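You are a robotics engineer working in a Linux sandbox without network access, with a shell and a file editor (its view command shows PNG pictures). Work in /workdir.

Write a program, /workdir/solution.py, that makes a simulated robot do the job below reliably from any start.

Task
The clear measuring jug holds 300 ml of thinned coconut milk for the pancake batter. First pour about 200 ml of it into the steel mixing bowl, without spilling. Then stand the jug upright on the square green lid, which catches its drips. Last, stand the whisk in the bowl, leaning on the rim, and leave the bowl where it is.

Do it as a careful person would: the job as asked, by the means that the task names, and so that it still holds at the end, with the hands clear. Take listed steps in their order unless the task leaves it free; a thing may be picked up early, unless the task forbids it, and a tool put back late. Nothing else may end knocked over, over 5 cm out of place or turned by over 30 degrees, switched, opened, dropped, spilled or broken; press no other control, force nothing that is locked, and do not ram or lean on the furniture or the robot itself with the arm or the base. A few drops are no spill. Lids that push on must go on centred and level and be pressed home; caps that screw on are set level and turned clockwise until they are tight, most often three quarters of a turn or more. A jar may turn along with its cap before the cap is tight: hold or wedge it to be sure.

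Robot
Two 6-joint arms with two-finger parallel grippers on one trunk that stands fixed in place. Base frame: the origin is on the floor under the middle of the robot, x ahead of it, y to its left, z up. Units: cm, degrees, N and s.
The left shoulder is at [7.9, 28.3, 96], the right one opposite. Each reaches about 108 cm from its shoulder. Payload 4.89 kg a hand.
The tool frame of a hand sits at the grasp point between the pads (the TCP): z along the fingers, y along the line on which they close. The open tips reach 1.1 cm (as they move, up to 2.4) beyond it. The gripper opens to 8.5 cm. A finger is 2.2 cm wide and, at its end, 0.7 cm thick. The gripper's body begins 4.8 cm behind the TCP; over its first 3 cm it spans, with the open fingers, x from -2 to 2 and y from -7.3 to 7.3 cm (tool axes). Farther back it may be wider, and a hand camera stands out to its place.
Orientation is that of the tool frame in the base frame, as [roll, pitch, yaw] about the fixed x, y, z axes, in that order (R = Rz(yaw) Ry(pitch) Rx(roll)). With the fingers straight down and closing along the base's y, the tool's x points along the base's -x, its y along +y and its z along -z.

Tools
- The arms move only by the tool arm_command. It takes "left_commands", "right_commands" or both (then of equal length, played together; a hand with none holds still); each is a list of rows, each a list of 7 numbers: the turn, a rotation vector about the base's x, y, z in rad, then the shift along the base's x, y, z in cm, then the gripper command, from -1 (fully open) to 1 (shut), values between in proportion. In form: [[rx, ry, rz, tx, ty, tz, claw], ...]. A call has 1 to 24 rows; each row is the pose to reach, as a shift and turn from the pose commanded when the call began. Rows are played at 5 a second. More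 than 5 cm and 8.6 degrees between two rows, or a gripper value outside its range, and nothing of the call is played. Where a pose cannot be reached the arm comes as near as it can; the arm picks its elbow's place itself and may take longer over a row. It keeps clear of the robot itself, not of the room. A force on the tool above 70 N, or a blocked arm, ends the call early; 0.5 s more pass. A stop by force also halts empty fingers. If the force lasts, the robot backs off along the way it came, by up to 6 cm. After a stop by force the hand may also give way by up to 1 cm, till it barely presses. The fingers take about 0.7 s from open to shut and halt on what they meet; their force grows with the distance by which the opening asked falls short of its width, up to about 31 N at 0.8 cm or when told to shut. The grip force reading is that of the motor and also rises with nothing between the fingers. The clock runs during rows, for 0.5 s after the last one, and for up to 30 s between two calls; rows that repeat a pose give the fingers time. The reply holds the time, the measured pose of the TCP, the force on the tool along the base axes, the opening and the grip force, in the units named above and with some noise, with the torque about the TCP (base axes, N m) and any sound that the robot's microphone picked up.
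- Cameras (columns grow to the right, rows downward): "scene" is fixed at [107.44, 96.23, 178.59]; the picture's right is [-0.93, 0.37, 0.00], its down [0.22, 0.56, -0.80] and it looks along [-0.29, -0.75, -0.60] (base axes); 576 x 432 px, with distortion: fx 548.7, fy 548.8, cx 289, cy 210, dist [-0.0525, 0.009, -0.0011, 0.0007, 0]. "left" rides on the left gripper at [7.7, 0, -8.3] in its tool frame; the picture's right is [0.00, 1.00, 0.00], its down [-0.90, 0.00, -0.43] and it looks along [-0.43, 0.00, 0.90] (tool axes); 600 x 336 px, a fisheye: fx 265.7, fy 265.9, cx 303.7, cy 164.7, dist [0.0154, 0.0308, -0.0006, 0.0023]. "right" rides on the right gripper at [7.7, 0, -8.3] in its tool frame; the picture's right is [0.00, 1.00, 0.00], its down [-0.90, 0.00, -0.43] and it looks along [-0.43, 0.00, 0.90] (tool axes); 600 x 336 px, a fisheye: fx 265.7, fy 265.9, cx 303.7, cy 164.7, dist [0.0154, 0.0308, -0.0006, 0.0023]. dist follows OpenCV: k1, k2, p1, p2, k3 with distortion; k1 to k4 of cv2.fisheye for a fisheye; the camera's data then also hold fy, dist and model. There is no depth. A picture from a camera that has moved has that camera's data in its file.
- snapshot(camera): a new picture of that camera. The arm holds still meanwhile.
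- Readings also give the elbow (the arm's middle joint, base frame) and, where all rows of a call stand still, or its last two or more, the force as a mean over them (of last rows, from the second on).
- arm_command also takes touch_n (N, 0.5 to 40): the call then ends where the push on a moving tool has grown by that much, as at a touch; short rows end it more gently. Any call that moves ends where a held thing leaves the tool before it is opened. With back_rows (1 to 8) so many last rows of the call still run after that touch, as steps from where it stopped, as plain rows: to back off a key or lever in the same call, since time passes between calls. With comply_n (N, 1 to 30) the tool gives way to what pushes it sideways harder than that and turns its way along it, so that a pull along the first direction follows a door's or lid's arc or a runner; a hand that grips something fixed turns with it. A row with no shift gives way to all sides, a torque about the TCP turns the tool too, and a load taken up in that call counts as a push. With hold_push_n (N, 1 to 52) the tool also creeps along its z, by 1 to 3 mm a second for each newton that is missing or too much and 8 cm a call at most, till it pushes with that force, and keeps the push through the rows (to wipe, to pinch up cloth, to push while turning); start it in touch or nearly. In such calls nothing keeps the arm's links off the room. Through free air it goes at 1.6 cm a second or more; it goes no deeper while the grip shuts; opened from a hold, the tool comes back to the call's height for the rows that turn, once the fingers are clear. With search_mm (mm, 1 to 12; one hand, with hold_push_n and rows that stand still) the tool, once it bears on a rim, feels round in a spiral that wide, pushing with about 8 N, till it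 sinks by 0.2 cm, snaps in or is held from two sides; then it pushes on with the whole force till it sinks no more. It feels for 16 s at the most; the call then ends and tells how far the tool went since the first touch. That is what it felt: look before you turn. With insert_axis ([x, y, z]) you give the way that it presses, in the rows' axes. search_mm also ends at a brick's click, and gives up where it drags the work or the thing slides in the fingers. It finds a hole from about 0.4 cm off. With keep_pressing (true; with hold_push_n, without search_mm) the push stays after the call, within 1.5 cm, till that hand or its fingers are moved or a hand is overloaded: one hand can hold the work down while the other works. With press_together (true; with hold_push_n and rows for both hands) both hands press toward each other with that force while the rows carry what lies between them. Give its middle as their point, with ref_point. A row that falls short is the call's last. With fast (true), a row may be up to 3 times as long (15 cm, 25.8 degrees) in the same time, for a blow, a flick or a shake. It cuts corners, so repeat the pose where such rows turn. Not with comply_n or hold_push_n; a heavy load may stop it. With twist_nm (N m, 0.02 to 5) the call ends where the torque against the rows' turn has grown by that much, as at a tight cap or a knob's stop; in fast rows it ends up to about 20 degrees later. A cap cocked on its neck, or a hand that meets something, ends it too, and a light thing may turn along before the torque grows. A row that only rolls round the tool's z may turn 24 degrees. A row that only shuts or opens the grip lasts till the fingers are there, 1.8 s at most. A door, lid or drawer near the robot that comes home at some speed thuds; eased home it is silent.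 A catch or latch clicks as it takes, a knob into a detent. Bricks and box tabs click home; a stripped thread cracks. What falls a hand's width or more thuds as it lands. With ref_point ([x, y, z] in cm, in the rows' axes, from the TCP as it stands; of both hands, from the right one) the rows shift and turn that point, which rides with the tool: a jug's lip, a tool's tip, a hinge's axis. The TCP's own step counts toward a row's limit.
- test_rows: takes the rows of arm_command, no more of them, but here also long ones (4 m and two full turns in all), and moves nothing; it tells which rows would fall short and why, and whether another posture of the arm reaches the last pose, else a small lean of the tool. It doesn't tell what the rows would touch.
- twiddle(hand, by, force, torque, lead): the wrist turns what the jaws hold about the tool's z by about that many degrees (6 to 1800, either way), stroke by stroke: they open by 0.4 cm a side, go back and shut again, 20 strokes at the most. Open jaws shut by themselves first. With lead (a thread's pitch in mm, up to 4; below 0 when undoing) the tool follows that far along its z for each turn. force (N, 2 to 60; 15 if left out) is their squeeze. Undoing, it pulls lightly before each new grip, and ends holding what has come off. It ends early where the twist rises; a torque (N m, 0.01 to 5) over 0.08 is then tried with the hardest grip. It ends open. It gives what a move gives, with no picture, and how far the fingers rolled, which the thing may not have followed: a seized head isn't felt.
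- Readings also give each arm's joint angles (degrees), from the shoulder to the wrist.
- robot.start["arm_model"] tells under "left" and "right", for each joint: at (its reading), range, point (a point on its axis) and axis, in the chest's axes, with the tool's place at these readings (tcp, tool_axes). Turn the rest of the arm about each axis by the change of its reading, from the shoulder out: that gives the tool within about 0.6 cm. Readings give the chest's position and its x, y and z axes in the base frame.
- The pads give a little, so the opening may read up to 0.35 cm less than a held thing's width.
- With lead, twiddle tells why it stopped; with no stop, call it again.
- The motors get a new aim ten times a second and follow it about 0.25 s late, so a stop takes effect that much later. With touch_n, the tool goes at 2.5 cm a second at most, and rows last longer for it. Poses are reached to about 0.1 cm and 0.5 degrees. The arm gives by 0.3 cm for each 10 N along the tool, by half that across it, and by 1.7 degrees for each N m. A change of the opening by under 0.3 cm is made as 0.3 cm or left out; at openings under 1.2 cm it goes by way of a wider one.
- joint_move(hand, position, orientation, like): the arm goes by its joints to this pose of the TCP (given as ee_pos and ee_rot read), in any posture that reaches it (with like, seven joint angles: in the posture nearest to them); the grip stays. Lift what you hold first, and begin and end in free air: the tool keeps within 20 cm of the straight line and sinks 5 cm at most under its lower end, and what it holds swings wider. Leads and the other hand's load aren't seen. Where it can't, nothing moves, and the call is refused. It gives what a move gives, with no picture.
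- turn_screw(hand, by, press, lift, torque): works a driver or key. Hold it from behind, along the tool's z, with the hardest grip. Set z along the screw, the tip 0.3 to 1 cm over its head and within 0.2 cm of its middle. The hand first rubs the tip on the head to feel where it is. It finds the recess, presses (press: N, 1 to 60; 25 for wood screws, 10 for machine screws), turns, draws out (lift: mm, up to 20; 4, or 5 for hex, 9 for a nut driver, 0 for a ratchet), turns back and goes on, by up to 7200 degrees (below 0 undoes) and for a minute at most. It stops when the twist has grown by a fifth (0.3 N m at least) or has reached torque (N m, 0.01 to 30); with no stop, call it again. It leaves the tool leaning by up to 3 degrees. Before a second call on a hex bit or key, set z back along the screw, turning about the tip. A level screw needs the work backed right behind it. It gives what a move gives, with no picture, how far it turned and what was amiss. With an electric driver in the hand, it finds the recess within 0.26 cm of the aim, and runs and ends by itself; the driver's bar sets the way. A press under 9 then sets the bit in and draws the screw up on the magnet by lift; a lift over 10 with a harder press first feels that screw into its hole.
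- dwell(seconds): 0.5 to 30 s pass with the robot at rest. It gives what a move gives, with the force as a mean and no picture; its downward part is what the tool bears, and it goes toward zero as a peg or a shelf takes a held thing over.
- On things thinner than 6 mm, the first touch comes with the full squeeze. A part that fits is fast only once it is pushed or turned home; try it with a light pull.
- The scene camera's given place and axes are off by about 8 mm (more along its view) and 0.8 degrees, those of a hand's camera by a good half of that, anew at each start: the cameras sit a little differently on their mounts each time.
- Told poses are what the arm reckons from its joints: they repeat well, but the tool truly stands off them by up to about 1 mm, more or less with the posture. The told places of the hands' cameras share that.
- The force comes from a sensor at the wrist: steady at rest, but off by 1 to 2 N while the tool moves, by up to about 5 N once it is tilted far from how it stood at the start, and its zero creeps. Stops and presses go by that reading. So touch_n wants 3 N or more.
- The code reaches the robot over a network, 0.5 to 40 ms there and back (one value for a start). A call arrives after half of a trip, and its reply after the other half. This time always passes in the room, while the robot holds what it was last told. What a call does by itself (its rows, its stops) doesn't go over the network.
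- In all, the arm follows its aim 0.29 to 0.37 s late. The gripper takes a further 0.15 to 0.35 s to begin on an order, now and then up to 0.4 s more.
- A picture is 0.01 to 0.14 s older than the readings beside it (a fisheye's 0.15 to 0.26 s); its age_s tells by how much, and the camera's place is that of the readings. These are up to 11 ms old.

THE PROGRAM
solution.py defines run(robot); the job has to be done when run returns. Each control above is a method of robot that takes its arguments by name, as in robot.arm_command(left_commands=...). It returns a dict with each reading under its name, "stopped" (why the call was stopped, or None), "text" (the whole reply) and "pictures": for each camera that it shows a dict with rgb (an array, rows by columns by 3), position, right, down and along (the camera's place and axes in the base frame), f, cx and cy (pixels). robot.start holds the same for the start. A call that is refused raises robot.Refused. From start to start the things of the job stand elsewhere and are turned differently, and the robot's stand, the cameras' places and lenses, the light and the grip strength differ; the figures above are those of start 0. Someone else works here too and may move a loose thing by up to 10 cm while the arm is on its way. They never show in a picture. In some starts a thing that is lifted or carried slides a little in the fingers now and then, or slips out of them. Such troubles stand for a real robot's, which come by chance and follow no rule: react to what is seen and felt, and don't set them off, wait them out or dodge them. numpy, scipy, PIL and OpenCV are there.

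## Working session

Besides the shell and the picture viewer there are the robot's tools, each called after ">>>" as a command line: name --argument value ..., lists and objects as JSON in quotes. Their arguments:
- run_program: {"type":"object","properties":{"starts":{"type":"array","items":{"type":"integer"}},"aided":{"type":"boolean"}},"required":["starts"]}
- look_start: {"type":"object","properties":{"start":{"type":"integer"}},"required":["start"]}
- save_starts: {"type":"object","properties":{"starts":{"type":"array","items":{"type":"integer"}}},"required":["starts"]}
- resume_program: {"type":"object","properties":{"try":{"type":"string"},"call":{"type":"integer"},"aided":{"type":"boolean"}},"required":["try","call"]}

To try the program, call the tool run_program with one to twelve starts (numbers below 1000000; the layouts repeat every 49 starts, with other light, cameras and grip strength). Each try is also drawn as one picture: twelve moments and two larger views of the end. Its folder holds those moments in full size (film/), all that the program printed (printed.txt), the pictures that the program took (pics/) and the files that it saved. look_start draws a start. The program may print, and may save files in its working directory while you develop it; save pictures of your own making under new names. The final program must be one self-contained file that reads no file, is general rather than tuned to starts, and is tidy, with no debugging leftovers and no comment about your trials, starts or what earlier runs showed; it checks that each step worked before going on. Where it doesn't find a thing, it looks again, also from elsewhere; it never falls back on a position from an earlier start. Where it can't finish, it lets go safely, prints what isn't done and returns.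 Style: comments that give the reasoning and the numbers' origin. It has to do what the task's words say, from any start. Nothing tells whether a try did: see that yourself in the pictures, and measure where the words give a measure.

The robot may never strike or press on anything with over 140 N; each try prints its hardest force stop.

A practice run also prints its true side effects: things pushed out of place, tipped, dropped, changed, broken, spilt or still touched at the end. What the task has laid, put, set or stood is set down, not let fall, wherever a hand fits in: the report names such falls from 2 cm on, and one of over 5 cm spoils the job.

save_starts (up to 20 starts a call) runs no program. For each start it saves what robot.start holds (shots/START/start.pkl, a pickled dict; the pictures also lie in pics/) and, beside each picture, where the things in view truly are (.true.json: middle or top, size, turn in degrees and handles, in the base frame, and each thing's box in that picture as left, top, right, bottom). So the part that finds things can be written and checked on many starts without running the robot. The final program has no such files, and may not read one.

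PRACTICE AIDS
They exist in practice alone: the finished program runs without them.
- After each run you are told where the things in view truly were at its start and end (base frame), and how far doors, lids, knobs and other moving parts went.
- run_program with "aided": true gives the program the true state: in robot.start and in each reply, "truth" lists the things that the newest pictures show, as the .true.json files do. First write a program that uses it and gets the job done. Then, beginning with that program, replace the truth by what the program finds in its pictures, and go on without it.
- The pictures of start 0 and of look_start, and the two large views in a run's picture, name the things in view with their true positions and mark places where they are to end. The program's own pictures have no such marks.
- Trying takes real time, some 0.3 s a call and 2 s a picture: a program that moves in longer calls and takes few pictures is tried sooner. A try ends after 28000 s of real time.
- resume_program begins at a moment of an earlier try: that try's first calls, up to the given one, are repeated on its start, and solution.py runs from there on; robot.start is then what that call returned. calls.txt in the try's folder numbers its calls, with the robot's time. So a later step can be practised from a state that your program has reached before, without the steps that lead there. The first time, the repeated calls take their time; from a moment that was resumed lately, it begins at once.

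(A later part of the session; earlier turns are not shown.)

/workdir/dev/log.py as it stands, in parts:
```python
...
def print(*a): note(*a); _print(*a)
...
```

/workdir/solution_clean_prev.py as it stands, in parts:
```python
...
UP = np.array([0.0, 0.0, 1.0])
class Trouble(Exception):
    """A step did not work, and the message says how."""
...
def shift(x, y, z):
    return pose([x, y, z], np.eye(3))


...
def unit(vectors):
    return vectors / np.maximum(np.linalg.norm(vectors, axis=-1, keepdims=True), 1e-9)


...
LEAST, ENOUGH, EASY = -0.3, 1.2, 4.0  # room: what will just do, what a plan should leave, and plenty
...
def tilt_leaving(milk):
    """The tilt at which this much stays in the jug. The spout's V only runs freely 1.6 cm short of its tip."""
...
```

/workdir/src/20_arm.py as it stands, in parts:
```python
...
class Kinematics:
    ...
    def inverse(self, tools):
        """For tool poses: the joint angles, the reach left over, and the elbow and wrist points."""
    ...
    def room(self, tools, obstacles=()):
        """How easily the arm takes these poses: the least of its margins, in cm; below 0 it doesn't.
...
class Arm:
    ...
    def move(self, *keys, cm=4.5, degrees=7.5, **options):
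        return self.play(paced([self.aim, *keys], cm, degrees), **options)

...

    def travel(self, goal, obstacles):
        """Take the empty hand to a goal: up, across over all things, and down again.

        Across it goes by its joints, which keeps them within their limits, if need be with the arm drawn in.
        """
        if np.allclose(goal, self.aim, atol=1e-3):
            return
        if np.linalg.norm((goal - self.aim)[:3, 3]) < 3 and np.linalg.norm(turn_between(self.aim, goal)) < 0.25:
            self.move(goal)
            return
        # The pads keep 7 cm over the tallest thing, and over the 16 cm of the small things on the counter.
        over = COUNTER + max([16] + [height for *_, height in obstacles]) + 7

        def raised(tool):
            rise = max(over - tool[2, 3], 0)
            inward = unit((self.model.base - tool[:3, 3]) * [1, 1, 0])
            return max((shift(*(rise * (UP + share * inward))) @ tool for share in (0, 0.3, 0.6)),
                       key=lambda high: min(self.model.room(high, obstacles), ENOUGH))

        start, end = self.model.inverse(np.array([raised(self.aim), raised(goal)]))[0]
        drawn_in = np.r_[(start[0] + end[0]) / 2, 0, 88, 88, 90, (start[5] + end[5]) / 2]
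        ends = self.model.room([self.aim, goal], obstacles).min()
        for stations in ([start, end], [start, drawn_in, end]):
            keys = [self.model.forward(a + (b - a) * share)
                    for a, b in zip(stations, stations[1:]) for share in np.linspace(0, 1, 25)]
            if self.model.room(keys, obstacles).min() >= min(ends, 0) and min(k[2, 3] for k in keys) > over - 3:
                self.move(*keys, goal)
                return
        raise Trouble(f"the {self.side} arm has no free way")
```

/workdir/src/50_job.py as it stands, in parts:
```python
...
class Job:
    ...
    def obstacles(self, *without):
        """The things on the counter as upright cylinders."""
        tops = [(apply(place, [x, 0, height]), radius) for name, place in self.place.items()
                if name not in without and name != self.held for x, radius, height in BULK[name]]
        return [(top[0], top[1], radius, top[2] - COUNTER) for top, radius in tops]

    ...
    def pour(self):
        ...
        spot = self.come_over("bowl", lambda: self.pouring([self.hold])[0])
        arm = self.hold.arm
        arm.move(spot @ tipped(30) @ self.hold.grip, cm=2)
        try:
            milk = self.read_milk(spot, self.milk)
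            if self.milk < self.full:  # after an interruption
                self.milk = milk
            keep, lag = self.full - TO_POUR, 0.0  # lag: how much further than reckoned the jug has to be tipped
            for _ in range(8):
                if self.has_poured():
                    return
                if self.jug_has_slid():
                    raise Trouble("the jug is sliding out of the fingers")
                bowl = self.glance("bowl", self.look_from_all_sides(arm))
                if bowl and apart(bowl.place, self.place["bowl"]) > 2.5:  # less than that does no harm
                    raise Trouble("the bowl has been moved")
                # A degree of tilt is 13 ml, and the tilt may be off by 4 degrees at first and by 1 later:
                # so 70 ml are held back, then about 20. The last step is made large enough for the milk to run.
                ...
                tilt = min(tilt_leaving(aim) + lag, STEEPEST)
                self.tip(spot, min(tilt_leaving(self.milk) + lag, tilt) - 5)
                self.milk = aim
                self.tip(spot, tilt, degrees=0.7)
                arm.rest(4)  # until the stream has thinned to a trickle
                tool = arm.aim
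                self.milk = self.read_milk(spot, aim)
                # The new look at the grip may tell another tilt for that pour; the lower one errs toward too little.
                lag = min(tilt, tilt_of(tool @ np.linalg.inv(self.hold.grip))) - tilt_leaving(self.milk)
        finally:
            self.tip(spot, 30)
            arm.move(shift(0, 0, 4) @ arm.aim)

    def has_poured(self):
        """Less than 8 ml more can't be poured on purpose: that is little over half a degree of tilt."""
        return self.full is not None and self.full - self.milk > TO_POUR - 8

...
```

```bash
cd /workdir && cat src/*.py > solution.py; grep -B14 -A8 Trouble runs/028_start72/log.txt | cut -c1-170; echo; for d in runs/028_*; do echo $d; awk '/tipped jug/{t=1} t&&/see bowl/{print} /see lid/{t=0}' $d/log.txt | sed -n '1~2p' | cut -c1-70; done; grep -n "reach" runs/028_start72/calls.txt | head
```

```text
  pour at 61.2
  98 tipped jug v30 0.59 err [ 0.    0.06 -0.16] h+5 tilt 43.5/44 was 42.0 slid -0.2 w0.48 112ml exp 97 F [-0.7, 0.0, -1.4]
  102 see bowl v31+3 0.47 err [ 0.02 -0.01  0.  ] h+0 tilt 0.0/0
  102 see bowl v31+3 0.47 err [ 0.04 -0.02  0.  ] h+0 tilt 0.0/0
  pour at 62.5
  109 tipped jug v34 0.60 err [-0.03 -0.01 -0.14] h+4 tilt 42.2/43 was 42.0 slid -0.2 w0.48 112ml exp 97 F [-0.5, -0.4, -1.7]
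  113 see bowl v35+3 0.45 err [ 0.01 -0.02  0.  ] h+0 tilt 0.0/0
  113 see bowl v35+3 0.45 err [-0.01 -0.01  0.  ] h+0 tilt 0.0/0
  pour at 63.7
  120 tipped jug v38 0.61 err [ 0.02  0.02 -0.07] h+5 tilt 42.2/43 was 42.0 slid -0.3 w0.48 110ml exp 97 F [-0.5, 0.2, -1.3]
  124 see bowl v39+3 0.44 err [ 0.04 -0.02  0.  ] h+0 tilt 0.0/0
  124 see bowl v39+3 0.44 err [ 0.03 -0.01  0.  ] h+0 tilt 0.0/0
  pour at 64.8
  131 tipped jug v42 0.59 err [-0.07  0.07 -0.09] h+4 tilt 42.0/43 was 42.0 slid -0.3 w0.48 101ml exp 97 F [-0.6, -0.3, -1.9]
Trouble: the left arm stopped: out of reach.
  142 held jug v43 0.77 err [-0.07 -0.14  0.03] h-0 tilt 3.7/3 was 0.0 slid -0.3 w0.44 109ml exp 101 F [-0.7, -0.1, -0.8]
   stop 144 stopped in row 8 (left hand): the force on the tool changed by as much [-0.2, -0.1, -0.4] [-0.5, 1.3, -0.5]
  172 see bowl v44+7 0.64 err [ 0.09 -0.24  0.  ] h+0 tilt 0.0/0
  172 see bowl v44+7 0.64 err [ 0.09 -0.24  0.  ] h+0 tilt 0.0/0
  172 see lid v44+7 1.05 err [ 0.05 -0.12  0.05] h-1 tilt 0.0/0
  172 see lid v44+7 1.05 err [ 0.05 -0.11  0.05] h-0 tilt 0.0/0
  172 see jug v44+7 0.53 err [ 0.22 -0.18 -0.05] h+2 tilt 0.0/0 102ml
  172 see jug v44+7 0.52 err [ 0.29 -0.22 -0.05] h+1 tilt 0.0/0 98ml

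runs/028_start49
  88 see bowl v23+3 0.63 err [-0.05 -0.17  0.  ] h+0 tilt 0.0/0
  99 see bowl v27+3 0.66 err [-0.08 -0.15  0.  ] h+0 tilt 0.0/0
  110 see bowl v31+3 0.67 err [-0.06 -0.14  0.  ] h+0 tilt 0.0/0
runs/028_start54
  58 see bowl v15+3 0.56 err [ 0.   -0.12  0.  ] h+0 tilt 0.0/0
  69 see bowl v19+3 0.52 err [ 0.03 -0.11  0.  ] h+0 tilt 0.0/0
  80 see bowl v23+3 0.53 err [-0.03 -0.16  0.  ] h+0 tilt 0.0/0
  91 see bowl v27+3 0.52 err [ 0.01 -0.18  0.  ] h+0 tilt 0.0/0
runs/028_start67
  58 see bowl v15+3 0.55 err [-0.1   0.07  0.  ] h+0 tilt 0.0/0
  69 see bowl v19+3 0.51 err [-0.14 -0.04  0.  ] h+0 tilt 0.0/0
  80 see bowl v23+3 0.51 err [-0.13 -0.05  0.  ] h+0 tilt 0.0/0
runs/028_start72
  58 see bowl v15+3 0.51 err [ 0.09 -0.12  0.  ] h+0 tilt 0.0/0
  69 see bowl v19+3 0.48 err [ 0.12 -0.19  0.  ] h+0 tilt 0.0/0
  80 see bowl v23+3 0.44 err [ 0.11 -0.17  0.  ] h+0 tilt 0.0/0
  91 see bowl v27+3 0.45 err [ 0.09 -0.1   0.  ] h+0 tilt 0.0/0
  102 see bowl v31+3 0.47 err [ 0.02 -0.01  0.  ] h+0 tilt 0.0/0
  113 see bowl v35+3 0.45 err [ 0.01 -0.02  0.  ] h+0 tilt 0.0/0
  124 see bowl v39+3 0.44 err [ 0.04 -0.02  0.  ] h+0 tilt 0.0/0
  172 see bowl v44+7 0.64 err [ 0.09 -0.24  0.  ] h+0 tilt 0.0/0
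runs/028_start75
  55 see bowl v15+3 0.65 err [-0.25  0.01  0.  ] h+0 tilt 0.0/0
  66 see bowl v19+3 0.57 err [-0.23 -0.03  0.  ] h+0 tilt 0.0/0
  77 see bowl v23+3 0.52 err [-0.23 -0.03  0.  ] h+0 tilt 0.0/0
runs/028_start77
  56 see bowl v15+3 0.78 err [ 0.07 -0.01  0.  ] h+0 tilt 0.0/0
  67 see bowl v19+3 0.65 err [ 0.09 -0.    0.  ] h+0 tilt 0.0/0
  78 see bowl v23+3 0.66 err [ 0.09 -0.03  0.  ] h+0 tilt 0.0/0
  89 see bowl v27+3 0.67 err [ 0.09 -0.02  0.  ] h+0 tilt 0.0/0
runs/028_start79
  87 see bowl v23+3 0.60 err [0.06 0.01 0.  ] h+0 tilt 0.0/0
  98 see bowl v27+3 0.58 err [ 0.11 -0.04  0.  ] h+0 tilt 0.0/0
runs/028_start81
  59 see bowl v15+3 0.80 err [-0.14 -0.04  0.  ] h+0 tilt 0.0/0
  70 see bowl v19+3 0.72 err [-0.15 -0.06  0.  ] h+0 tilt 0.0/0
  81 see bowl v23+3 0.70 err [-0.11 -0.07  0.  ] h+0 tilt 0.0/0
runs/028_start83
  53 see bowl v15+3 0.60 err [-0.07 -0.    0.  ] h+0 tilt 0.0/0
  64 see bowl v19+3 0.60 err [-0.08 -0.03  0.  ] h+0 tilt 0.0/0
  75 see bowl v23+3 0.53 err [-0.09 -0.01  0.  ] h+0 tilt 0.0/0
runs/028_start86
  53 see bowl v15+3 0.64 err [ 0.09 -0.04  0.  ] h+0 tilt 0.0/0
  64 see bowl v19+3 0.60 err [ 0.09 -0.1   0.  ] h+0 tilt 0.0/0
  75 see bowl v23+3 0.60 err [ 0.09 -0.08  0.  ] h+0 tilt 0.0/0
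  86 see bowl v27+3 0.60 err [ 0.09 -0.07  0.  ] h+0 tilt 0.0/0
```

```bash
cd /workdir && grep -E "tipped|pour at|held" runs/028_start72/log.txt | cut -c1-150; echo; grep -E "tipped|pour at" runs/028_start{54,77,86,79}/log.txt | cut -c9-150; sed -n 130,142p runs/028_start72/calls.txt | cut -c1-260; python3 tools/fake.py 0 0 23
```

```text
  39 held jug v10 0.73 err [ 0.03 -0.3  -0.23] h+1 tilt 1.2/1 was 0.0 slid 0.3 w0.71 305ml exp 300 F [-0.1, -0.2, -2.9]
  54 tipped jug v14 0.68 err [-0.04 -0.04  0.  ] h+4 tilt 40.6/39 was 42.0 slid -0.4 w0.65 280ml exp 300 F [-0.5, 0.5, -2.4]
  pour at 60.9
  65 tipped jug v18 0.63 err [-0.07 -0.14 -0.27] h+2 tilt 39.0/41 was 42.0 slid 0.0 w0.65 195ml exp 170 F [-0.7, -0.5, -2.0]
  pour at 62.6
  76 tipped jug v22 0.53 err [-0.12 -0.08 -0.12] h+3 tilt 39.5/41 was 42.0 slid -0.1 w0.54 159ml exp 128 F [-0.8, 0.1, -1.2]
  pour at 63.4
  87 tipped jug v26 0.52 err [-0.04  0.05 -0.29] h+3 tilt 38.6/41 was 42.0 slid 0.1 w0.48 115ml exp 114 F [-0.5, -0.2, -1.4]
  pour at 61.2
  98 tipped jug v30 0.59 err [ 0.    0.06 -0.16] h+5 tilt 43.5/44 was 42.0 slid -0.2 w0.48 112ml exp 97 F [-0.7, 0.0, -1.4]
  pour at 62.5
  109 tipped jug v34 0.60 err [-0.03 -0.01 -0.14] h+4 tilt 42.2/43 was 42.0 slid -0.2 w0.48 112ml exp 97 F [-0.5, -0.4, -1.7]
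  pour at 63.7
  120 tipped jug v38 0.61 err [ 0.02  0.02 -0.07] h+5 tilt 42.2/43 was 42.0 slid -0.3 w0.48 110ml exp 97 F [-0.5, 0.2, -1.3]
  pour at 64.8
  131 tipped jug v42 0.59 err [-0.07  0.07 -0.09] h+4 tilt 42.0/43 was 42.0 slid -0.3 w0.48 101ml exp 97 F [-0.6, -0.3, -1.9]
  142 held jug v43 0.77 err [-0.07 -0.14  0.03] h-0 tilt 3.7/3 was 0.0 slid -0.3 w0.44 109ml exp 101 F [-0.7, -0.1, -0.8]
  185 held jug v54 0.75 err [ 0.36  0.04 -0.55] h+1 tilt 1.0/0 was 0.0 slid 0.6 w0.51 105ml exp 101 F [0.4, -0.1, -2.0]
  196 held jug v58 0.69 err [ 0.01 -0.01 -0.14] h-0 tilt 1.9/1 was 0.0 slid 0.1 w0.51 115ml exp 101 F [0.8, 0.0, -2.1]

_start54/log.txt:  54 tipped jug v14 0.57 err [-0.14 -0.22 -0.18] h+2 tilt 41.2/43 was 42.0 slid 0.1 w0.76 289ml exp 300 F [-1.5, 3.1, -1.4]
_start54/log.txt:  pour at 60.9
_start54/log.txt:  65 tipped jug v18 0.55 err [-0.21 -0.18  0.1 ] h+2 tilt 42.8/43 was 42.0 slid -0.3 w0.76 157ml exp 170 F [-2.3, 2.8, -1.0]
_start54/log.txt:  pour at 64.2
_start54/log.txt:  76 tipped jug v22 0.58 err [-0.26 -0.19  0.19] h+1 tilt 43.2/43 was 42.0 slid -0.4 w0.71 118ml exp 113 F [-1.3, 2.1, -0.6]
_start54/log.txt:  pour at 65.9
_start54/log.txt:  87 tipped jug v26 0.60 err [-0.28 -0.21  0.15] h+1 tilt 41.8/42 was 42.0 slid -0.3 w0.71 109ml exp 97 F [-1.7, 2.2, -0.2]
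_start54/log.txt:  pour at 66.7
_start54/log.txt:  98 tipped jug v30 0.58 err [-0.25 -0.13  0.25] h+1 tilt 43.0/42 was 42.0 slid -0.5 w0.71 96ml exp 97 F [-1.7, 2.6, 0.0]
_start77/log.txt:  52 tipped jug v14 0.76 err [0.18 0.04 0.01] h+3 tilt 42.1/41 was 42.0 slid -0.2 w0.56 268ml exp 300 F [-0.2, -0.9, -3.2]
_start77/log.txt:  pour at 60.9
_start77/log.txt:  63 tipped jug v18 0.77 err [ 0.33  0.01 -0.48] h+4 tilt 38.7/41 was 42.0 slid 0.4 w0.56 194ml exp 170 F [0.4, 0.1, -2.8]
_start77/log.txt:  pour at 62.2
_start77/log.txt:  74 tipped jug v22 0.80 err [ 0.28 -0.01 -0.06] h+4 tilt 43.7/45 was 42.0 slid 0.0 w0.56 123ml exp 128 F [-1.0, 0.4, -1.3]
_start77/log.txt:  pour at 64.2
_start77/log.txt:  85 tipped jug v26 0.78 err [ 0.2  -0.03 -0.1 ] h+4 tilt 42.0/43 was 42.0 slid -0.0 w0.56 111ml exp 99 F [0.3, 0.0, -2.3]
_start77/log.txt:  pour at 65.4
_start77/log.txt:  96 tipped jug v30 0.77 err [ 0.24 -0.05  0.06] h+4 tilt 43.0/43 was 42.0 slid -0.2 w0.56 99ml exp 97 F [-0.5, -0.2, -2.1]
_start86/log.txt:  49 tipped jug v14 0.50 err [ 0.11  0.1  -0.44] h+1 tilt 40.1/42 was 42.0 slid 0.3 w0.55 292ml exp 300 F [1.4, 1.3, -4.7]
_start86/log.txt:  pour at 60.9
_start86/log.txt:  60 tipped jug v18 0.49 err [ 0.09  0.08 -0.35] h+0 tilt 42.6/44 was 42.0 slid 0.2 w0.55 155ml exp 170 F [1.2, 1.4, -3.9]
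_start86/log.txt:  pour at 64.2
_start86/log.txt:  71 tipped jug v22 0.46 err [-0.02  0.11 -0.05] h-1 tilt 43.4/43 was 42.0 slid -0.1 w0.59 113ml exp 112 F [1.5, 1.7, -3.1]
_start86/log.txt:  pour at 65.5
_start86/log.txt:  82 tipped jug v26 0.45 err [ 0.    0.05 -0.2 ] h+2 tilt 41.1/42 was 42.0 slid 0.2 w0.59 108ml exp 97 F [1.3, 1.7, -3.3]
_start86/log.txt:  pour at 65.5
_start86/log.txt:  93 tipped jug v30 0.44 err [0.01 0.03 0.07] h-1 tilt 43.5/43 was 42.0 slid -0.1 w0.59 97ml exp 97 F [1.3, 1.7, -2.9]
_start79/log.txt:  83 tipped jug v22 0.54 err [ 0.09  0.18 -0.46] h+1 tilt 42.1/44 was 42.0 slid 0.4 w0.61 297ml exp 300 F [2.1, -1.6, -4.9]
_start79/log.txt:  pour at 60.9
_start79/log.txt:  94 tipped jug v26 0.52 err [-0.07  0.12 -0.5 ] h+1 tilt 41.8/44 was 42.0 slid 0.4 w0.61 152ml exp 170 F [2.6, -1.1, -3.8]
_start79/log.txt:  pour at 63.8
_start79/log.txt:  105 tipped jug v30 0.50 err [-0.11  0.15 -0.37] h+2 tilt 42.6/45 was 42.0 slid 0.3 w0.61 108ml exp 111 F [2.3, -1.6, -3.2]
130 221.1 s dwell
131 221.1 s snapshot
132 223.7 s arm_command
133 224.5 s arm_command
134 225.5 s dwell
135 229.0 s arm_command
136 232.2 s arm_command
137 235.8 s arm_command
138 237.9 s arm_command
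139 239.6 s arm_command
140 240.6 s dwell
141 241.6 s dwell
142 241.6 s snapshot
23 156s 95 room 2.5 edge -4 cpu 1.8 | jug L 3.6 q6 -151 ->q6 147 44cm -88 | whisk L 4.7 q6 -59 ->q6 -42 44cm 33
```

View /workdir/runs/028_start72/film.png

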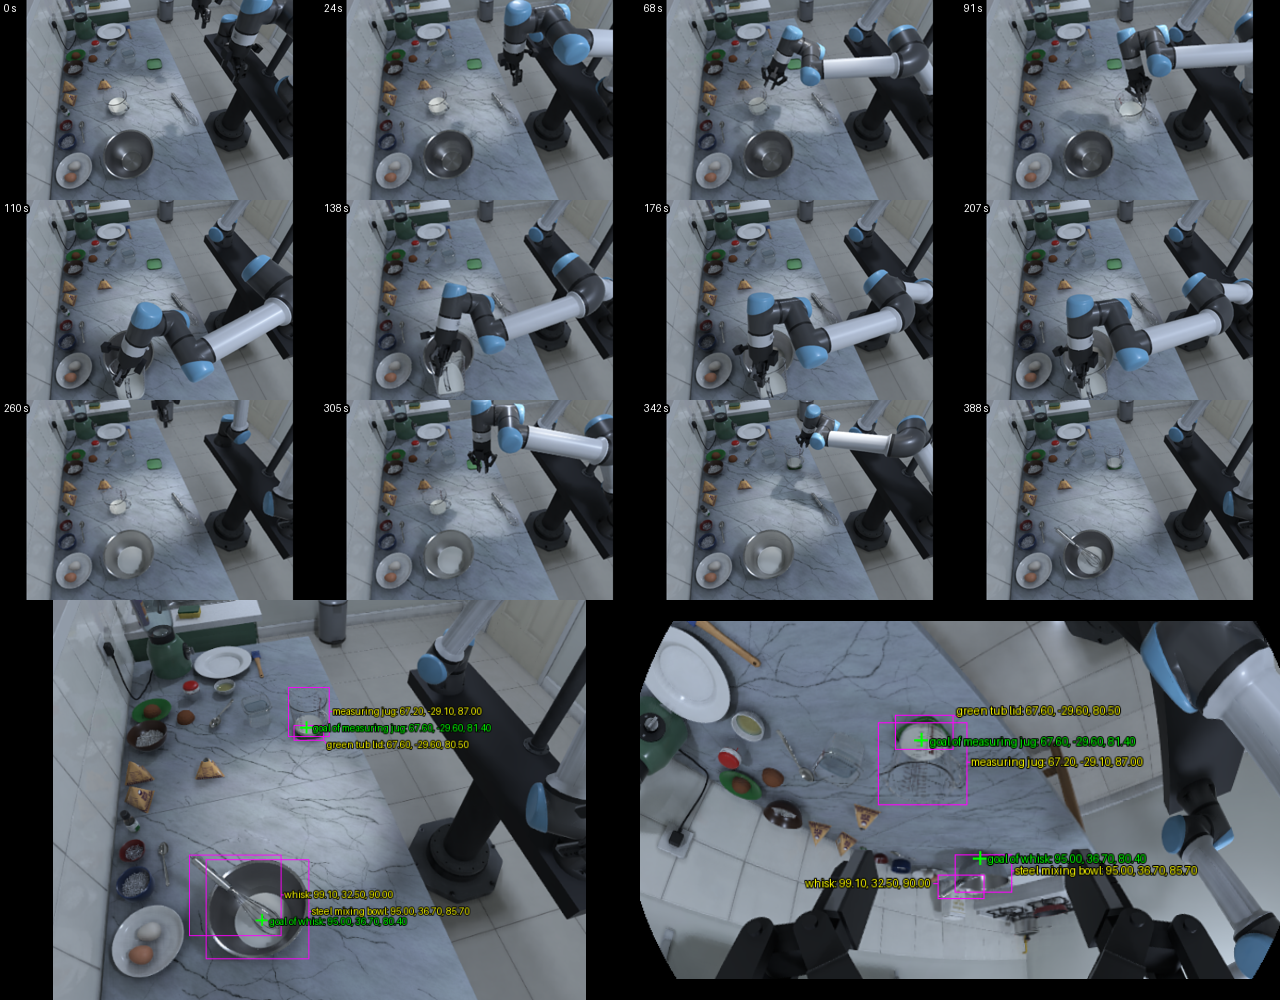

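```bash
cd /workdir && python3 - <<'EOF'
def sub(f,a,b):
    s=open(f).read(); assert s.count(a)==1,(f,a,s.count(a)); open(f,'w').write(s.replace(a,b))
sub('src/50_job.py','''            for _ in range(8):
                if self.has_poured():''','''            for _ in range(12):
                if self.has_poured():''')
sub('src/50_job.py','''- tilt_leaving(self.milk)
        finally:''','''- tilt_leaving(self.milk)
            raise Trouble("the milk does not run as it should")
        finally:''')
EOF
cat > solution.py <<'EOF'
def run(robot):
    print(robot.start['text'])
EOF
```

```text
(no output)
```

>>> resume_program --try "runs/028_start72" --call 136

```text
start 72: the program ran to its end; ended at 232 s after 0 calls; force stops 0; side effects: jug is still touched; picture: runs/029_start72/film.png
truly, at the start (base frame, cm): measuring jug middle [97.1, 3.5, 86.3], turned 131.0 degrees; steel mixing bowl middle [95.0, 36.7, 85.7], turned -162.0 degrees; green tub lid middle [67.6, -29.5, 80.5], turned -5.0 degrees; whisk middle [60.2, 14.0, 82.7], turned 102.0 degrees; mixing bowl top [95.0, 36.7, 80.4], turned -162.0 degrees
truly, at the end (base frame, cm): measuring jug middle [80.3, 28.8, 100.0], turned -87.0 degrees; steel mixing bowl middle [95.0, 36.7, 85.7], turned -162.0 degrees; green tub lid middle [67.6, -29.5, 80.5], turned -5.0 degrees; whisk middle [60.2, 14.0, 82.7], turned 102.0 degrees; mixing bowl top [95.0, 36.7, 80.4], turned -162.0 degrees
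truly, parts that move: kitchen scale tare button slides from 0 (shut) to 2 (open) mm: -0 at the start, -0 to -0 on the way, -0 at the end
time: 232.2
left_ee_pos: [78.3, 24.7, 105.37]
left_ee_rot: [-174.0, -10.5, 156.4]
left_wrist_force: [0.6, 0.2, -2.9]
left_ft_torque: [-0.14, 0.15, 0.0]
left_gripper_width: 0.44
left_grip_force: 25.3
left_joint angles: [2.5, 43.4, 0.0, 40.4, 71.9, 88.2, -20.8]
left_elbow: [35.11, 39.99, 126.9]
right_ee_pos: [42.19, -51.04, 122.76]
right_ee_rot: [178.5, 30.3, -125.9]
right_wrist_force: [-0.9, 1.7, 0.2]
right_ft_torque: [-0.19, -0.09, -0.08]
right_gripper_width: 8.53
right_grip_force: 0.0
right_joint angles: [-55.5, -20.6, 0.0, 95.7, 62.4, 62.3, -113.2]
right_elbow: [-1.89, -29.3, 135.81]
left joints allow a turn about the tool's z of: [150.0, -190.0]
chest position: [0.02, 0.02, 95.99]
chest axes: [[1.0, 0.0, -0.0001], [0.0, 1.0, -0.0001], [0.0001, 0.0001, 1.0]]
```

```bash
cd /workdir && cat src/*.py > solution.py; ls runs/028_start72; sed -n 128,146p runs/028_start72/calls.txt
```

```text
calls.txt
film
film.png
log.txt
pics
printed.txt
sees.pkl
solution.py
views.pkl
128 219.1 s arm_command
129 220.1 s dwell
130 221.1 s dwell
131 221.1 s snapshot
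132 223.7 s arm_command
133 224.5 s arm_command
134 225.5 s dwell
135 229.0 s arm_command
136 232.2 s arm_command
137 235.8 s arm_command
138 237.9 s arm_command
139 239.6 s arm_command
140 240.6 s dwell
141 241.6 s dwell
142 241.6 s snapshot
143 243.2 s arm_command
144 245.4 s arm_command
145 247.0 s arm_command
146 249.0 s arm_command
```

```bash
cd /workdir && cat > solution.py <<'EOF'
def run(robot):
    print(robot.start['text'][:900])
EOF
```

```text
(no output)
```

>>> resume_program --try "runs/028_start72" --call 133

```text
start 72: the program ran to its end; ended at 225 s after 0 calls; force stops 0; side effects: jug is still touched; picture: runs/030_start72/film.png
truly, at the start (base frame, cm): measuring jug middle [97.1, 3.5, 86.3], turned 131.0 degrees; steel mixing bowl middle [95.0, 36.7, 85.7], turned -162.0 degrees; green tub lid middle [67.6, -29.5, 80.5], turned -5.0 degrees; whisk middle [60.2, 14.0, 82.7], turned 102.0 degrees; mixing bowl top [95.0, 36.7, 80.4], turned -162.0 degrees
truly, at the end (base frame, cm): measuring jug middle [94.9, 51.5, 100.0], turned 86.0 degrees; steel mixing bowl middle [95.0, 36.7, 85.7], turned -162.0 degrees; green tub lid middle [67.6, -29.5, 80.5], turned -5.0 degrees; whisk middle [60.2, 14.0, 82.7], turned 102.0 degrees; kitchen scale tare button middle [81.7, 65.5, 81.9], slid to -0.0 (shut 0.0, open 0.2); kitchen scale middle [90.0, 71.5, 80.9], turned -87.0 degrees; bag of flour middle [126.5, 58.1, 89.9], turned -82.0 degrees; egg middle [124.2, 38.2, 82.6], turned -117.0 degrees; flour tub middle [123.0, 74.0, 84.1], turned -96.0 degrees; egg middle [122.3, 33.2, 82.6], turned -95.0 degrees; side plate middle [122.5, 35.0, 81.3], turned -90.0 degrees
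truly, parts that move: kitchen scale tare button slides from 0 (shut) to 2 (open) mm: -0 at the start, -0 to -0 on the way, -0 at the end
time: 224.5
left_ee_pos: [97.55, 53.55, 106.12]
left_ee_rot: [-158.7, -1.7, -30.2]
left_wrist_force: [-0.5, -0.3, -1.5]
left_ft_torque: [0.08, -0.1, 0.01]
left_gripper_width: 0.48
left_grip_force: 25.7
left_joint angles: [-11.7, 68.0, 0.0, 1.1, 84.8, 104.6, 136.4]
left_elbow: [44.71, 49.29, 111.9]
left hand out of reach, approached as far as the arm can: row 1 (row 1: joint 3 at its end (1 is at the shoulder); short by 2.1 cm and 0.0 degrees)
right_ee_pos: [42.19, -51.05, 122.76]
right_ee_rot: [178.5, 30.3, -125.9]
right_wrist_force: [-0.6, 1.3, -0.3]
right_ft_torque: [-0.11, -0.06, -0.07]
right_gripper_width: 8.53
right_grip_force: 0.0
right_joint angles: [-55.5, -20.6, 0.0, 95.7, 62.4, 62.2, -113.2]
right_elbow: [-1.89, -29.3, 135.81]
left joints allow a turn about the tool's z of: [310.0, -30.0]
chest position: [0.02, 0.01, 95.99]
chest axes: [[1.0, 0.0, -0.0001], [0.0, 1.0, 0.0], [0.
```

```bash
cd /workdir && cat src/*.py > solution.py
```

```text
(no output)
```

```bash
cd /workdir && python3 - <<'EOF'
def sub(f,a,b):
    s=open(f).read(); assert s.count(a)==1,(f,a,s.count(a)); open(f,'w').write(s.replace(a,b))
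sub('src/20_arm.py','''    def travel(self, goal, obstacles):''','''    def raised(self, tool, rise, obstacles):
        """The pose this much higher, and nearer the shoulder if reach is short there."""
        inward = unit((self.model.base - tool[:3, 3]) * [1, 1, 0])
        return max((shift(*(max(rise, 0) * (UP + share * inward))) @ tool for share in (0, 0.3, 0.6)),
                   key=lambda high: min(self.model.room(high, obstacles), ENOUGH))

    def travel(self, goal, obstacles):''')
sub('src/20_arm.py','''
        def raised(tool):
            rise = max(over - tool[2, 3], 0)
            inward = unit((self.model.base - tool[:3, 3]) * [1, 1, 0])
            return max((shift(*(rise * (UP + share * inward))) @ tool for share in (0, 0.3, 0.6)),
                       key=lambda high: min(self.model.room(high, obstacles), ENOUGH))

        start, end = self.model.inverse(np.array([raised(self.aim), raised(goal)]))[0]
''','''        highs = [self.raised(tool, over - tool[2, 3], obstacles) for tool in (self.aim, goal)]
        start, end = self.model.inverse(np.array(highs))[0]
''')
sub('src/50_job.py','''            arm.move(shift(0, 0, 4) @ arm.aim)
''','''            arm.move(arm.raised(arm.aim, 4, self.obstacles()))
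''')
EOF
cat src/*.py > solution.py; (python3 tools/fake.py 0 0 $(seq 0 2 48) > /tmp/f1 & python3 tools/fake.py 0 0 $(seq 1 2 48) > /tmp/f2; wait); cat /tmp/f1 /tmp/f2 | sort -n | cut -c1-48 | paste - - ; grep -c '!!!' /tmp/f1 /tmp/f2; python3 - <<'EOF'
import ast,re,collections
s=open('/workdir/solution.py').read(); t=ast.parse(s)
defs=set()
for n in ast.walk(t):
    if isinstance(n,(ast.FunctionDef,ast.ClassDef)): defs.add(n.name)
    if isinstance(n,ast.Name) and isinstance(n.ctx,ast.Store): defs.add(n.id)
    if isinstance(n,ast.Attribute) and isinstance(n.ctx,ast.Store): defs.add(n.attr)
    if isinstance(n,(ast.Import,ast.ImportFrom)): defs|={a.asname or a.name for a in n.names}
used={n.id for n in ast.walk(t) if isinstance(n,ast.Name) and isinstance(n.ctx,ast.Load)}|{n.attr for n in ast.walk(t) if isinstance(n,ast.Attribute) and isinstance(n.ctx,ast.Load)}
print('unused',defs-used)
for f in ast.walk(t):
    if isinstance(f,ast.FunctionDef):
        loads={n.id for n in ast.walk(f) if isinstance(n,ast.Name) and isinstance(n.ctx,ast.Load)}
        st={n.id for n in ast.walk(f) if isinstance(n,ast.Name) and isinstance(n.ctx,ast.Store)}|{a.arg for a in f.args.args}
        if st-loads-{'_','self'}: print(f.name,st-loads-{'_','self'})
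print([i for i,l in enumerate(s.split('\n'),1) if len(l)>120], re.findall(r'\n\n\n\n',s), [m for m in re.findall(r'(\n+)# -----',s)])
EOF
```

```text
 0 181s 114 room 2.6 edge -10 cpu 4.4 | jug R 5.	 1 148s 91 room 1.6 edge 0 cpu 2.2 | jug L 4.0 q
 2 179s 113 room 2.5 edge -1 cpu 4.4 | jug R 4.7	 3 141s 90 room 1.5 edge 0 cpu 1.9 | jug L 3.0 q
 4 138s 89 room 3.6 edge -2 cpu 2.1 | jug L 4.4 	 5 158s 96 room 1.2 edge -15 cpu 1.9 | jug L 2.5
 6 165s 106 room 1.7 edge -2 cpu 3.9 | jug L 5.5	 7 138s 88 room 1.7 edge 0 cpu 1.9 | jug L 5.6 q
 8 157s 95 room 1.3 edge -10 cpu 2.2 | jug L 3.0	 9 142s 90 room 1.6 edge -0 cpu 2.2 | jug L 2.7 
10 141s 90 room 1.3 edge 0 cpu 2.2 | jug L 1.4 q	11 180s 114 room 1.0 edge -3 cpu 4.2 | jug R 4.5
12 183s 114 room 0.6 edge 0 cpu 4.4 | jug R 5.6 	13 176s 113 room 1.3 edge 0 cpu 3.4 | jug R 4.4 
14 183s 115 room 3.8 edge -3 cpu 4.2 | jug R 6.0	15 165s 107 room 1.8 edge -3 cpu 3.6 | jug L 3.9
16 140s 90 room 1.4 edge -2 cpu 2.0 | jug L 1.4 	17 142s 90 room 1.9 edge -2 cpu 2.2 | jug L 2.5 
18 152s 93 room 1.3 edge 0 cpu 2.0 | jug L 4.7 q	19 137s 88 room 2.0 edge -2 cpu 2.2 | jug L 2.5 
20 139s 88 room 3.1 edge -2 cpu 2.3 | jug L 6.6 	21 159s 95 room 0.9 edge -3 cpu 2.1 | jug L 4.7 
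22 178s 112 room 3.3 edge -3 cpu 4.1 | jug R 5.9	23 156s 95 room 2.5 edge -4 cpu 2.1 | jug L 3.6 
24 141s 89 room 1.2 edge 0 cpu 2.0 | jug L 2.7 q	25 136s 89 room 1.8 edge -1 cpu 2.0 | jug L 5.5 
26 152s 94 room 1.6 edge 0 cpu 2.1 | jug L 4.9 q	27 186s 116 room 1.2 edge -3 cpu 3.8 | jug R 6.1
28 143s 91 room 2.5 edge -1 cpu 1.9 | jug L 3.1 	29 142s 89 room 1.9 edge -12 cpu 1.9 | jug L 3.7
30 181s 112 room 1.5 edge 0 cpu 4.4 | jug R 4.0 	31 167s 107 room 1.9 edge -3 cpu 3.6 | jug L 3.6
32 159s 95 room 2.6 edge -1 cpu 2.1 | jug L 3.1 	33 138s 89 room 3.3 edge -2 cpu 2.2 | jug L 7.6 
34 133s 88 room 4.8 edge 0 cpu 2.1 | jug L 8.0 q	35 176s 111 room 1.7 edge -3 cpu 4.0 | jug L 2.4
36 191s 117 room 1.7 edge -17 cpu 4.3 | jug R 4.	37 135s 87 room 2.0 edge -2 cpu 2.1 | jug L 2.6 
38 180s 112 room 0.7 edge -10 cpu 3.8 | jug L 4.	39 136s 88 room 1.6 edge -0 cpu 2.2 | jug L 5.7 
40 137s 88 room 1.9 edge -2 cpu 2.0 | jug L 2.6 	41 147s 92 room 2.3 edge -8 cpu 1.9 | jug L 3.2 
42 178s 113 room 3.2 edge -1 cpu 4.1 | jug R 6.2	43 188s 113 room 0.0 edge -11 cpu 3.6 | jug L 2.
44 137s 88 room 4.2 edge 0 cpu 1.7 | jug L 7.9 q	45 138s 89 room 1.6 edge -2 cpu 1.9 | jug L 4.9 
46 181s 113 room 1.8 edge 0 cpu 4.2 | jug R 8.6 	47 139s 88 room 1.8 edge -2 cpu 2.1 | jug L 2.1 
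48 137s 88 room 3.3 edge -2 cpu 2.0 | jug L 4.0 	
/tmp/f1:0
/tmp/f2:0
unused {'_', 'run', '__init__'}
bowl_lines {'level', 'eye'}
lid_lines {'level'}
scale_lines {'level'}
whisk_lines {'level'}
[] [] ['\n\n\n', '\n\n\n', '\n\n', '\n\n\n', '\n\n\n', '\n\n', '\n\n\n']
```

```bash
cd /workdir && python3 - <<'EOF'
import glob
fs=sorted(glob.glob('src/*.py'))
for i,f in enumerate(fs):
    s=open(f).read().strip('\n')+'\n'
    open(f,'w').write(('\n\n' if i else '')+s)
EOF
cat src/*.py > solution.py; python3 -c "
import re,ast;s=open('solution.py').read();ast.parse(s);print(re.findall(r'(\n+)# -----',s),len(s.split('\n')))"; grep -n -iE "trial|start [0-9]|debug|truth|aided|pickle|open\(" solution.py; md5sum solution.py
```

```text
['\n\n\n', '\n\n\n', '\n\n\n', '\n\n\n', '\n\n\n', '\n\n\n', '\n\n\n'] 1374
1cdd530a23339fcd51053f42c0b111de  solution.py
```

>>> run_program --starts '[1003,2117,3250,4388,5421,6574,7609,8746,9812,10935,12060,13191]'

```text
start 1003: the program ran to its end; ended at 229 s after 140 calls; force stops 0; side effects: none; picture: runs/031_start1003/film.png
truly, at the start (base frame, cm): measuring jug middle [97.1, 3.6, 86.3], turned 132.0 degrees; steel mixing bowl middle [95.0, 36.7, 85.7], turned -162.0 degrees; green tub lid middle [67.6, -29.5, 80.5], turned -5.0 degrees; whisk middle [60.2, 14.0, 82.7], turned 102.0 degrees; mixing bowl top [95.0, 36.7, 80.4], turned -162.0 degrees
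truly, at the end (base frame, cm): measuring jug middle [67.8, -28.9, 87.0], turned 56.0 degrees; steel mixing bowl middle [95.0, 36.7, 85.7], turned -162.0 degrees; green tub lid middle [67.6, -29.5, 80.5], turned -5.0 degrees; whisk middle [97.6, 31.5, 90.0], turned 117.0 degrees; mixing bowl top [95.0, 36.7, 80.4], turned -162.0 degrees
Done, with 198 ml poured.

start 2117: the program ran to its end; ended at 212 s after 135 calls; force stops 0; side effects: none; picture: runs/031_start2117/film.png
truly, at the start (base frame, cm): measuring jug middle [79.8, -16.0, 86.3], turned -85.0 degrees; steel mixing bowl middle [77.6, 27.6, 85.7], turned 114.0 degrees; green tub lid middle [62.7, -25.7, 80.5], turned 80.0 degrees; whisk middle [55.8, 6.8, 82.7], turned 87.0 degrees; mixing bowl top [77.6, 27.6, 80.4], turned 114.0 degrees
truly, at the end (base frame, cm): measuring jug middle [62.9, -26.3, 87.0], turned -88.0 degrees; steel mixing bowl middle [77.6, 27.6, 85.7], turned 114.0 degrees; green tub lid middle [62.7, -25.7, 80.5], turned 80.0 degrees; whisk middle [80.4, 22.6, 90.1], turned 118.0 degrees; mixing bowl top [77.6, 27.6, 80.4], turned 114.0 degrees
Done, with 202 ml poured.

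start 3250: the program ran to its end; ended at 392 s after 229 calls; force stops 0; side effects: none; picture: runs/031_start3250/film.png
truly, at the start (base frame, cm): measuring jug middle [83.9, -2.3, 86.3], turned -100.0 degrees; steel mixing bowl middle [88.6, 35.3, 85.7], turned -47.0 degrees; green tub lid middle [57.4, -39.3, 80.5], turned -94.0 degrees; whisk middle [60.1, 1.1, 82.7], turned -24.0 degrees; mixing bowl top [88.6, 35.3, 80.4], turned -47.0 degrees
truly, at the end (base frame, cm): measuring jug middle [56.9, -39.2, 87.0], turned -165.0 degrees; steel mixing bowl middle [88.6, 35.4, 85.7], turned -47.0 degrees; green tub lid middle [57.5, -39.1, 80.5], turned -94.0 degrees; whisk middle [88.6, 29.5, 90.0], turned 89.0 degrees; mixing bowl top [88.6, 35.4, 80.4], turned -47.0 degrees
truly, parts that move: kitchen scale tare button slides from 0 (shut) to 2 (open) mm: -0 at the start, -0 to -0 on the way, -0 at the end
Trouble: the lid is not where it was.
Done, with 197 ml poured.

start 4388: the program ran to its end; ended at 325 s after 197 calls; force stops 0; side effects: none; picture: runs/031_start4388/film.png
truly, at the start (base frame, cm): measuring jug middle [92.0, -16.5, 86.3], turned -155.0 degrees; steel mixing bowl middle [100.4, 24.6, 85.7], turned 28.0 degrees; green tub lid middle [66.6, -30.2, 80.5], turned -70.0 degrees; whisk middle [67.9, 7.5, 82.7], turned 64.0 degrees; mixing bowl top [100.4, 24.6, 80.4], turned 28.0 degrees
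truly, at the end (base frame, cm): measuring jug middle [66.8, -30.9, 87.0], turned -87.0 degrees; steel mixing bowl middle [100.4, 24.6, 85.7], turned 28.0 degrees; green tub lid middle [66.6, -30.3, 80.5], turned -69.0 degrees; whisk middle [94.6, 24.9, 90.1], turned 0.0 degrees; mixing bowl top [100.4, 24.6, 80.4], turned 28.0 degrees
truly, parts that move: kitchen scale tare button slides from 0 (shut) to 2 (open) mm: -0 at the start, -0 to -0 on the way, -0 at the end
Done, with 201 ml poured.

start 5421: the program ran to its end; ended at 273 s after 172 calls; force stops 0; side effects: none; picture: runs/031_start5421/film.png
truly, at the start (base frame, cm): measuring jug middle [99.7, 0.8, 86.3], turned -14.0 degrees; steel mixing bowl middle [90.7, 31.2, 85.7], turned 82.0 degrees; green tub lid middle [58.7, -21.2, 80.5], turned -147.0 degrees; whisk middle [72.7, 1.9, 82.7], turned 134.0 degrees; mixing bowl top [90.7, 31.2, 80.4], turned 82.0 degrees
truly, at the end (base frame, cm): measuring jug middle [59.0, -21.7, 87.0], turned -73.0 degrees; steel mixing bowl middle [90.7, 31.2, 85.7], turned 82.0 degrees; green tub lid middle [58.7, -21.2, 80.5], turned -147.0 degrees; whisk middle [95.7, 28.5, 90.1], turned 147.0 degrees; mixing bowl top [90.7, 31.2, 80.4], turned 82.0 degrees
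Done, with 201 ml poured.

start 6574: the program ran to its end; ended at 355 s after 210 calls; force stops 0; side effects: none; picture: runs/031_start6574/film.png
truly, at the start (base frame, cm): measuring jug middle [86.3, -13.8, 86.3], turned 100.0 degrees; steel mixing bowl middle [95.7, 42.4, 85.7], turned -157.0 degrees; green tub lid middle [63.9, -37.7, 80.5], turned 83.0 degrees; whisk middle [65.3, -6.7, 82.7], turned -57.0 degrees; mixing bowl top [95.7, 42.4, 80.4], turned -157.0 degrees
truly, at the end (base frame, cm): measuring jug middle [64.6, -37.4, 87.0], turned 13.0 degrees; steel mixing bowl middle [94.7, 42.4, 85.7], turned -158.0 degrees; green tub lid middle [63.9, -37.7, 80.5], turned 83.0 degrees; whisk middle [100.6, 42.4, 90.0], turned 179.0 degrees; mixing bowl top [94.7, 42.4, 80.4], turned -158.0 degrees
truly, parts that move: kitchen scale tare button slides from 0 (shut) to 2 (open) mm: -0 at the start, -0 to -0 on the way, -0 at the end
Trouble: the jug is sliding out of the fingers.
Done, with 198 ml poured.

start 7609: the program ran to its end; ended at 329 s after 201 calls; force stops 0; side effects: none; picture: runs/031_start7609/film.png
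truly, at the start (base frame, cm): measuring jug middle [91.2, -18.5, 86.3], turned 53.0 degrees; steel mixing bowl middle [84.9, 38.2, 85.7], turned 129.0 degrees; green tub lid middle [63.9, -25.3, 80.5], turned 151.0 degrees; whisk middle [80.1, 12.2, 82.7], turned 22.0 degrees; mixing bowl top [84.9, 38.2, 80.4], turned 129.0 degrees
truly, at the end (base frame, cm): measuring jug middle [63.4, -25.7, 87.0], turned -163.0 degrees; steel mixing bowl middle [84.9, 38.2, 85.7], turned 129.0 degrees; green tub lid middle [64.0, -25.4, 80.5], turned 151.0 degrees; whisk middle [82.2, 32.9, 90.0], turned 59.0 degrees; mixing bowl top [84.9, 38.2, 80.4], turned 129.0 degrees
truly, parts that move: kitchen scale tare button slides from 0 (shut) to 2 (open) mm: -0 at the start, -0 to -0 on the way, -0 at the end
Done, with 199 ml poured.

start 8746: the program ran to its end; ended at 292 s after 176 calls; force stops 0; side effects: none; picture: runs/031_start8746/film.png
truly, at the start (base frame, cm): measuring jug middle [83.3, 0.2, 86.3], turned 113.0 degrees; steel mixing bowl middle [93.4, 40.2, 85.7], turned 175.0 degrees; green tub lid middle [64.4, -31.9, 80.5], turned -48.0 degrees; whisk middle [56.7, 5.6, 82.7], turned 46.0 degrees; mixing bowl top [93.4, 40.2, 80.4], turned 175.0 degrees
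truly, at the end (base frame, cm): measuring jug middle [64.1, -31.3, 87.0], turned 119.0 degrees; steel mixing bowl middle [93.4, 40.2, 85.7], turned 175.0 degrees; green tub lid middle [64.4, -31.9, 80.5], turned -48.0 degrees; whisk middle [94.8, 34.6, 90.1], turned 104.0 degrees; mixing bowl top [93.4, 40.2, 80.4], turned 175.0 degrees
truly, parts that move: kitchen scale tare button slides from 0 (shut) to 2 (open) mm: -0 at the start, -0 to -0 on the way, -0 at the end
Trouble: the left arm stopped: stopped in row 4 (left hand): the held thing left the tool; the commanded pose is now the measured one.
Done, with 202 ml poured.

start 9812: the program ran to its end; ended at 384 s after 221 calls; force stops 0; side effects: none; picture: runs/031_start9812/film.png
truly, at the start (base frame, cm): measuring jug middle [88.4, -9.4, 86.3], turned 77.0 degrees; steel mixing bowl middle [84.2, 41.0, 85.7], turned 65.0 degrees; green tub lid middle [70.1, -41.3, 80.5], turned -118.0 degrees; whisk middle [59.3, 12.3, 82.7], turned -98.0 degrees; mixing bowl top [84.2, 41.0, 80.4], turned 65.0 degrees
truly, at the end (base frame, cm): measuring jug middle [69.5, -41.9, 87.0], turned -148.0 degrees; steel mixing bowl middle [84.2, 40.9, 85.7], turned 65.0 degrees; green tub lid middle [70.1, -41.4, 80.5], turned -118.0 degrees; whisk middle [84.1, 46.4, 90.2], turned -91.0 degrees
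truly, parts that move: kitchen scale tare button slides from 0 (shut) to 2 (open) mm: -0 at the start, -0 to -0 on the way, -0 at the end
Done, with 197 ml poured.

start 10935: the program ran to its end; ended at 233 s after 139 calls; force stops 0; side effects: none; picture: runs/031_start10935/film.png
truly, at the start (base frame, cm): measuring jug middle [86.3, -13.8, 86.3], turned 100.0 degrees; steel mixing bowl middle [95.7, 42.4, 85.7], turned -157.0 degrees; green tub lid middle [63.9, -37.7, 80.5], turned 83.0 degrees; whisk middle [65.3, -6.7, 82.7], turned -57.0 degrees
truly, at the end (base frame, cm): measuring jug middle [64.8, -37.6, 87.0], turned -2.0 degrees; steel mixing bowl middle [95.7, 42.4, 85.7], turned -157.0 degrees; green tub lid middle [64.0, -37.7, 80.5], turned 83.0 degrees; whisk middle [101.3, 43.8, 90.1], turned -166.0 degrees; mixing bowl top [95.7, 42.4, 80.4], turned -157.0 degrees
truly, parts that move: kitchen scale tare button slides from 0 (shut) to 2 (open) mm: -0 at the start, -0 to -0 on the way, -0 at the end
Done, with 195 ml poured.

start 12060: the program ran to its end; ended at 251 s after 160 calls; force stops 0; side effects: none; picture: runs/031_start12060/film.png
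truly, at the start (base frame, cm): measuring jug middle [95.0, 21.0, 86.3], turned -3.0 degrees; steel mixing bowl middle [83.0, 48.3, 85.7], turned -70.0 degrees; green tub lid middle [62.5, -30.7, 80.5], turned -16.0 degrees; whisk middle [61.8, 3.9, 82.7], turned 127.0 degrees; mixing bowl top [83.0, 48.3, 80.4], turned -70.0 degrees
truly, at the end (base frame, cm): measuring jug middle [61.7, -30.8, 87.0], turned -179.0 degrees; steel mixing bowl middle [83.0, 48.3, 85.7], turned -70.0 degrees; green tub lid middle [62.5, -30.7, 80.5], turned -16.0 degrees; whisk middle [88.6, 46.6, 90.0], turned 165.0 degrees; mixing bowl top [83.0, 48.3, 80.4], turned -70.0 degrees
truly, parts that move: kitchen scale tare button slides from 0 (shut) to 2 (open) mm: -0 at the start, -0 to -0 on the way, -0 at the end
Done, with 202 ml poured.

start 13191: the program ran to its end; ended at 283 s after 172 calls; force stops 0; side effects: none; picture: runs/031_start13191/film.png
truly, at the start (base frame, cm): measuring jug middle [79.8, -16.0, 86.3], turned -85.0 degrees; steel mixing bowl middle [77.6, 27.6, 85.7], turned 113.0 degrees; green tub lid middle [62.7, -25.7, 80.5], turned 80.0 degrees; whisk middle [55.8, 6.8, 82.7], turned 87.0 degrees; mixing bowl top [77.6, 27.6, 80.4], turned 113.0 degrees
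truly, at the end (base frame, cm): measuring jug middle [62.7, -26.4, 87.0], turned -88.0 degrees; steel mixing bowl middle [77.6, 27.6, 85.7], turned 113.0 degrees; green tub lid middle [62.7, -25.7, 80.5], turned 80.0 degrees; whisk middle [80.2, 22.7, 90.2], turned 117.0 degrees; mixing bowl top [77.6, 27.6, 80.4], turned 113.0 degrees
Trouble: the left arm stopped: stopped in row 4 (left hand): the held thing left the tool; the commanded pose is now the measured one.
Done, with 204 ml poured.
```

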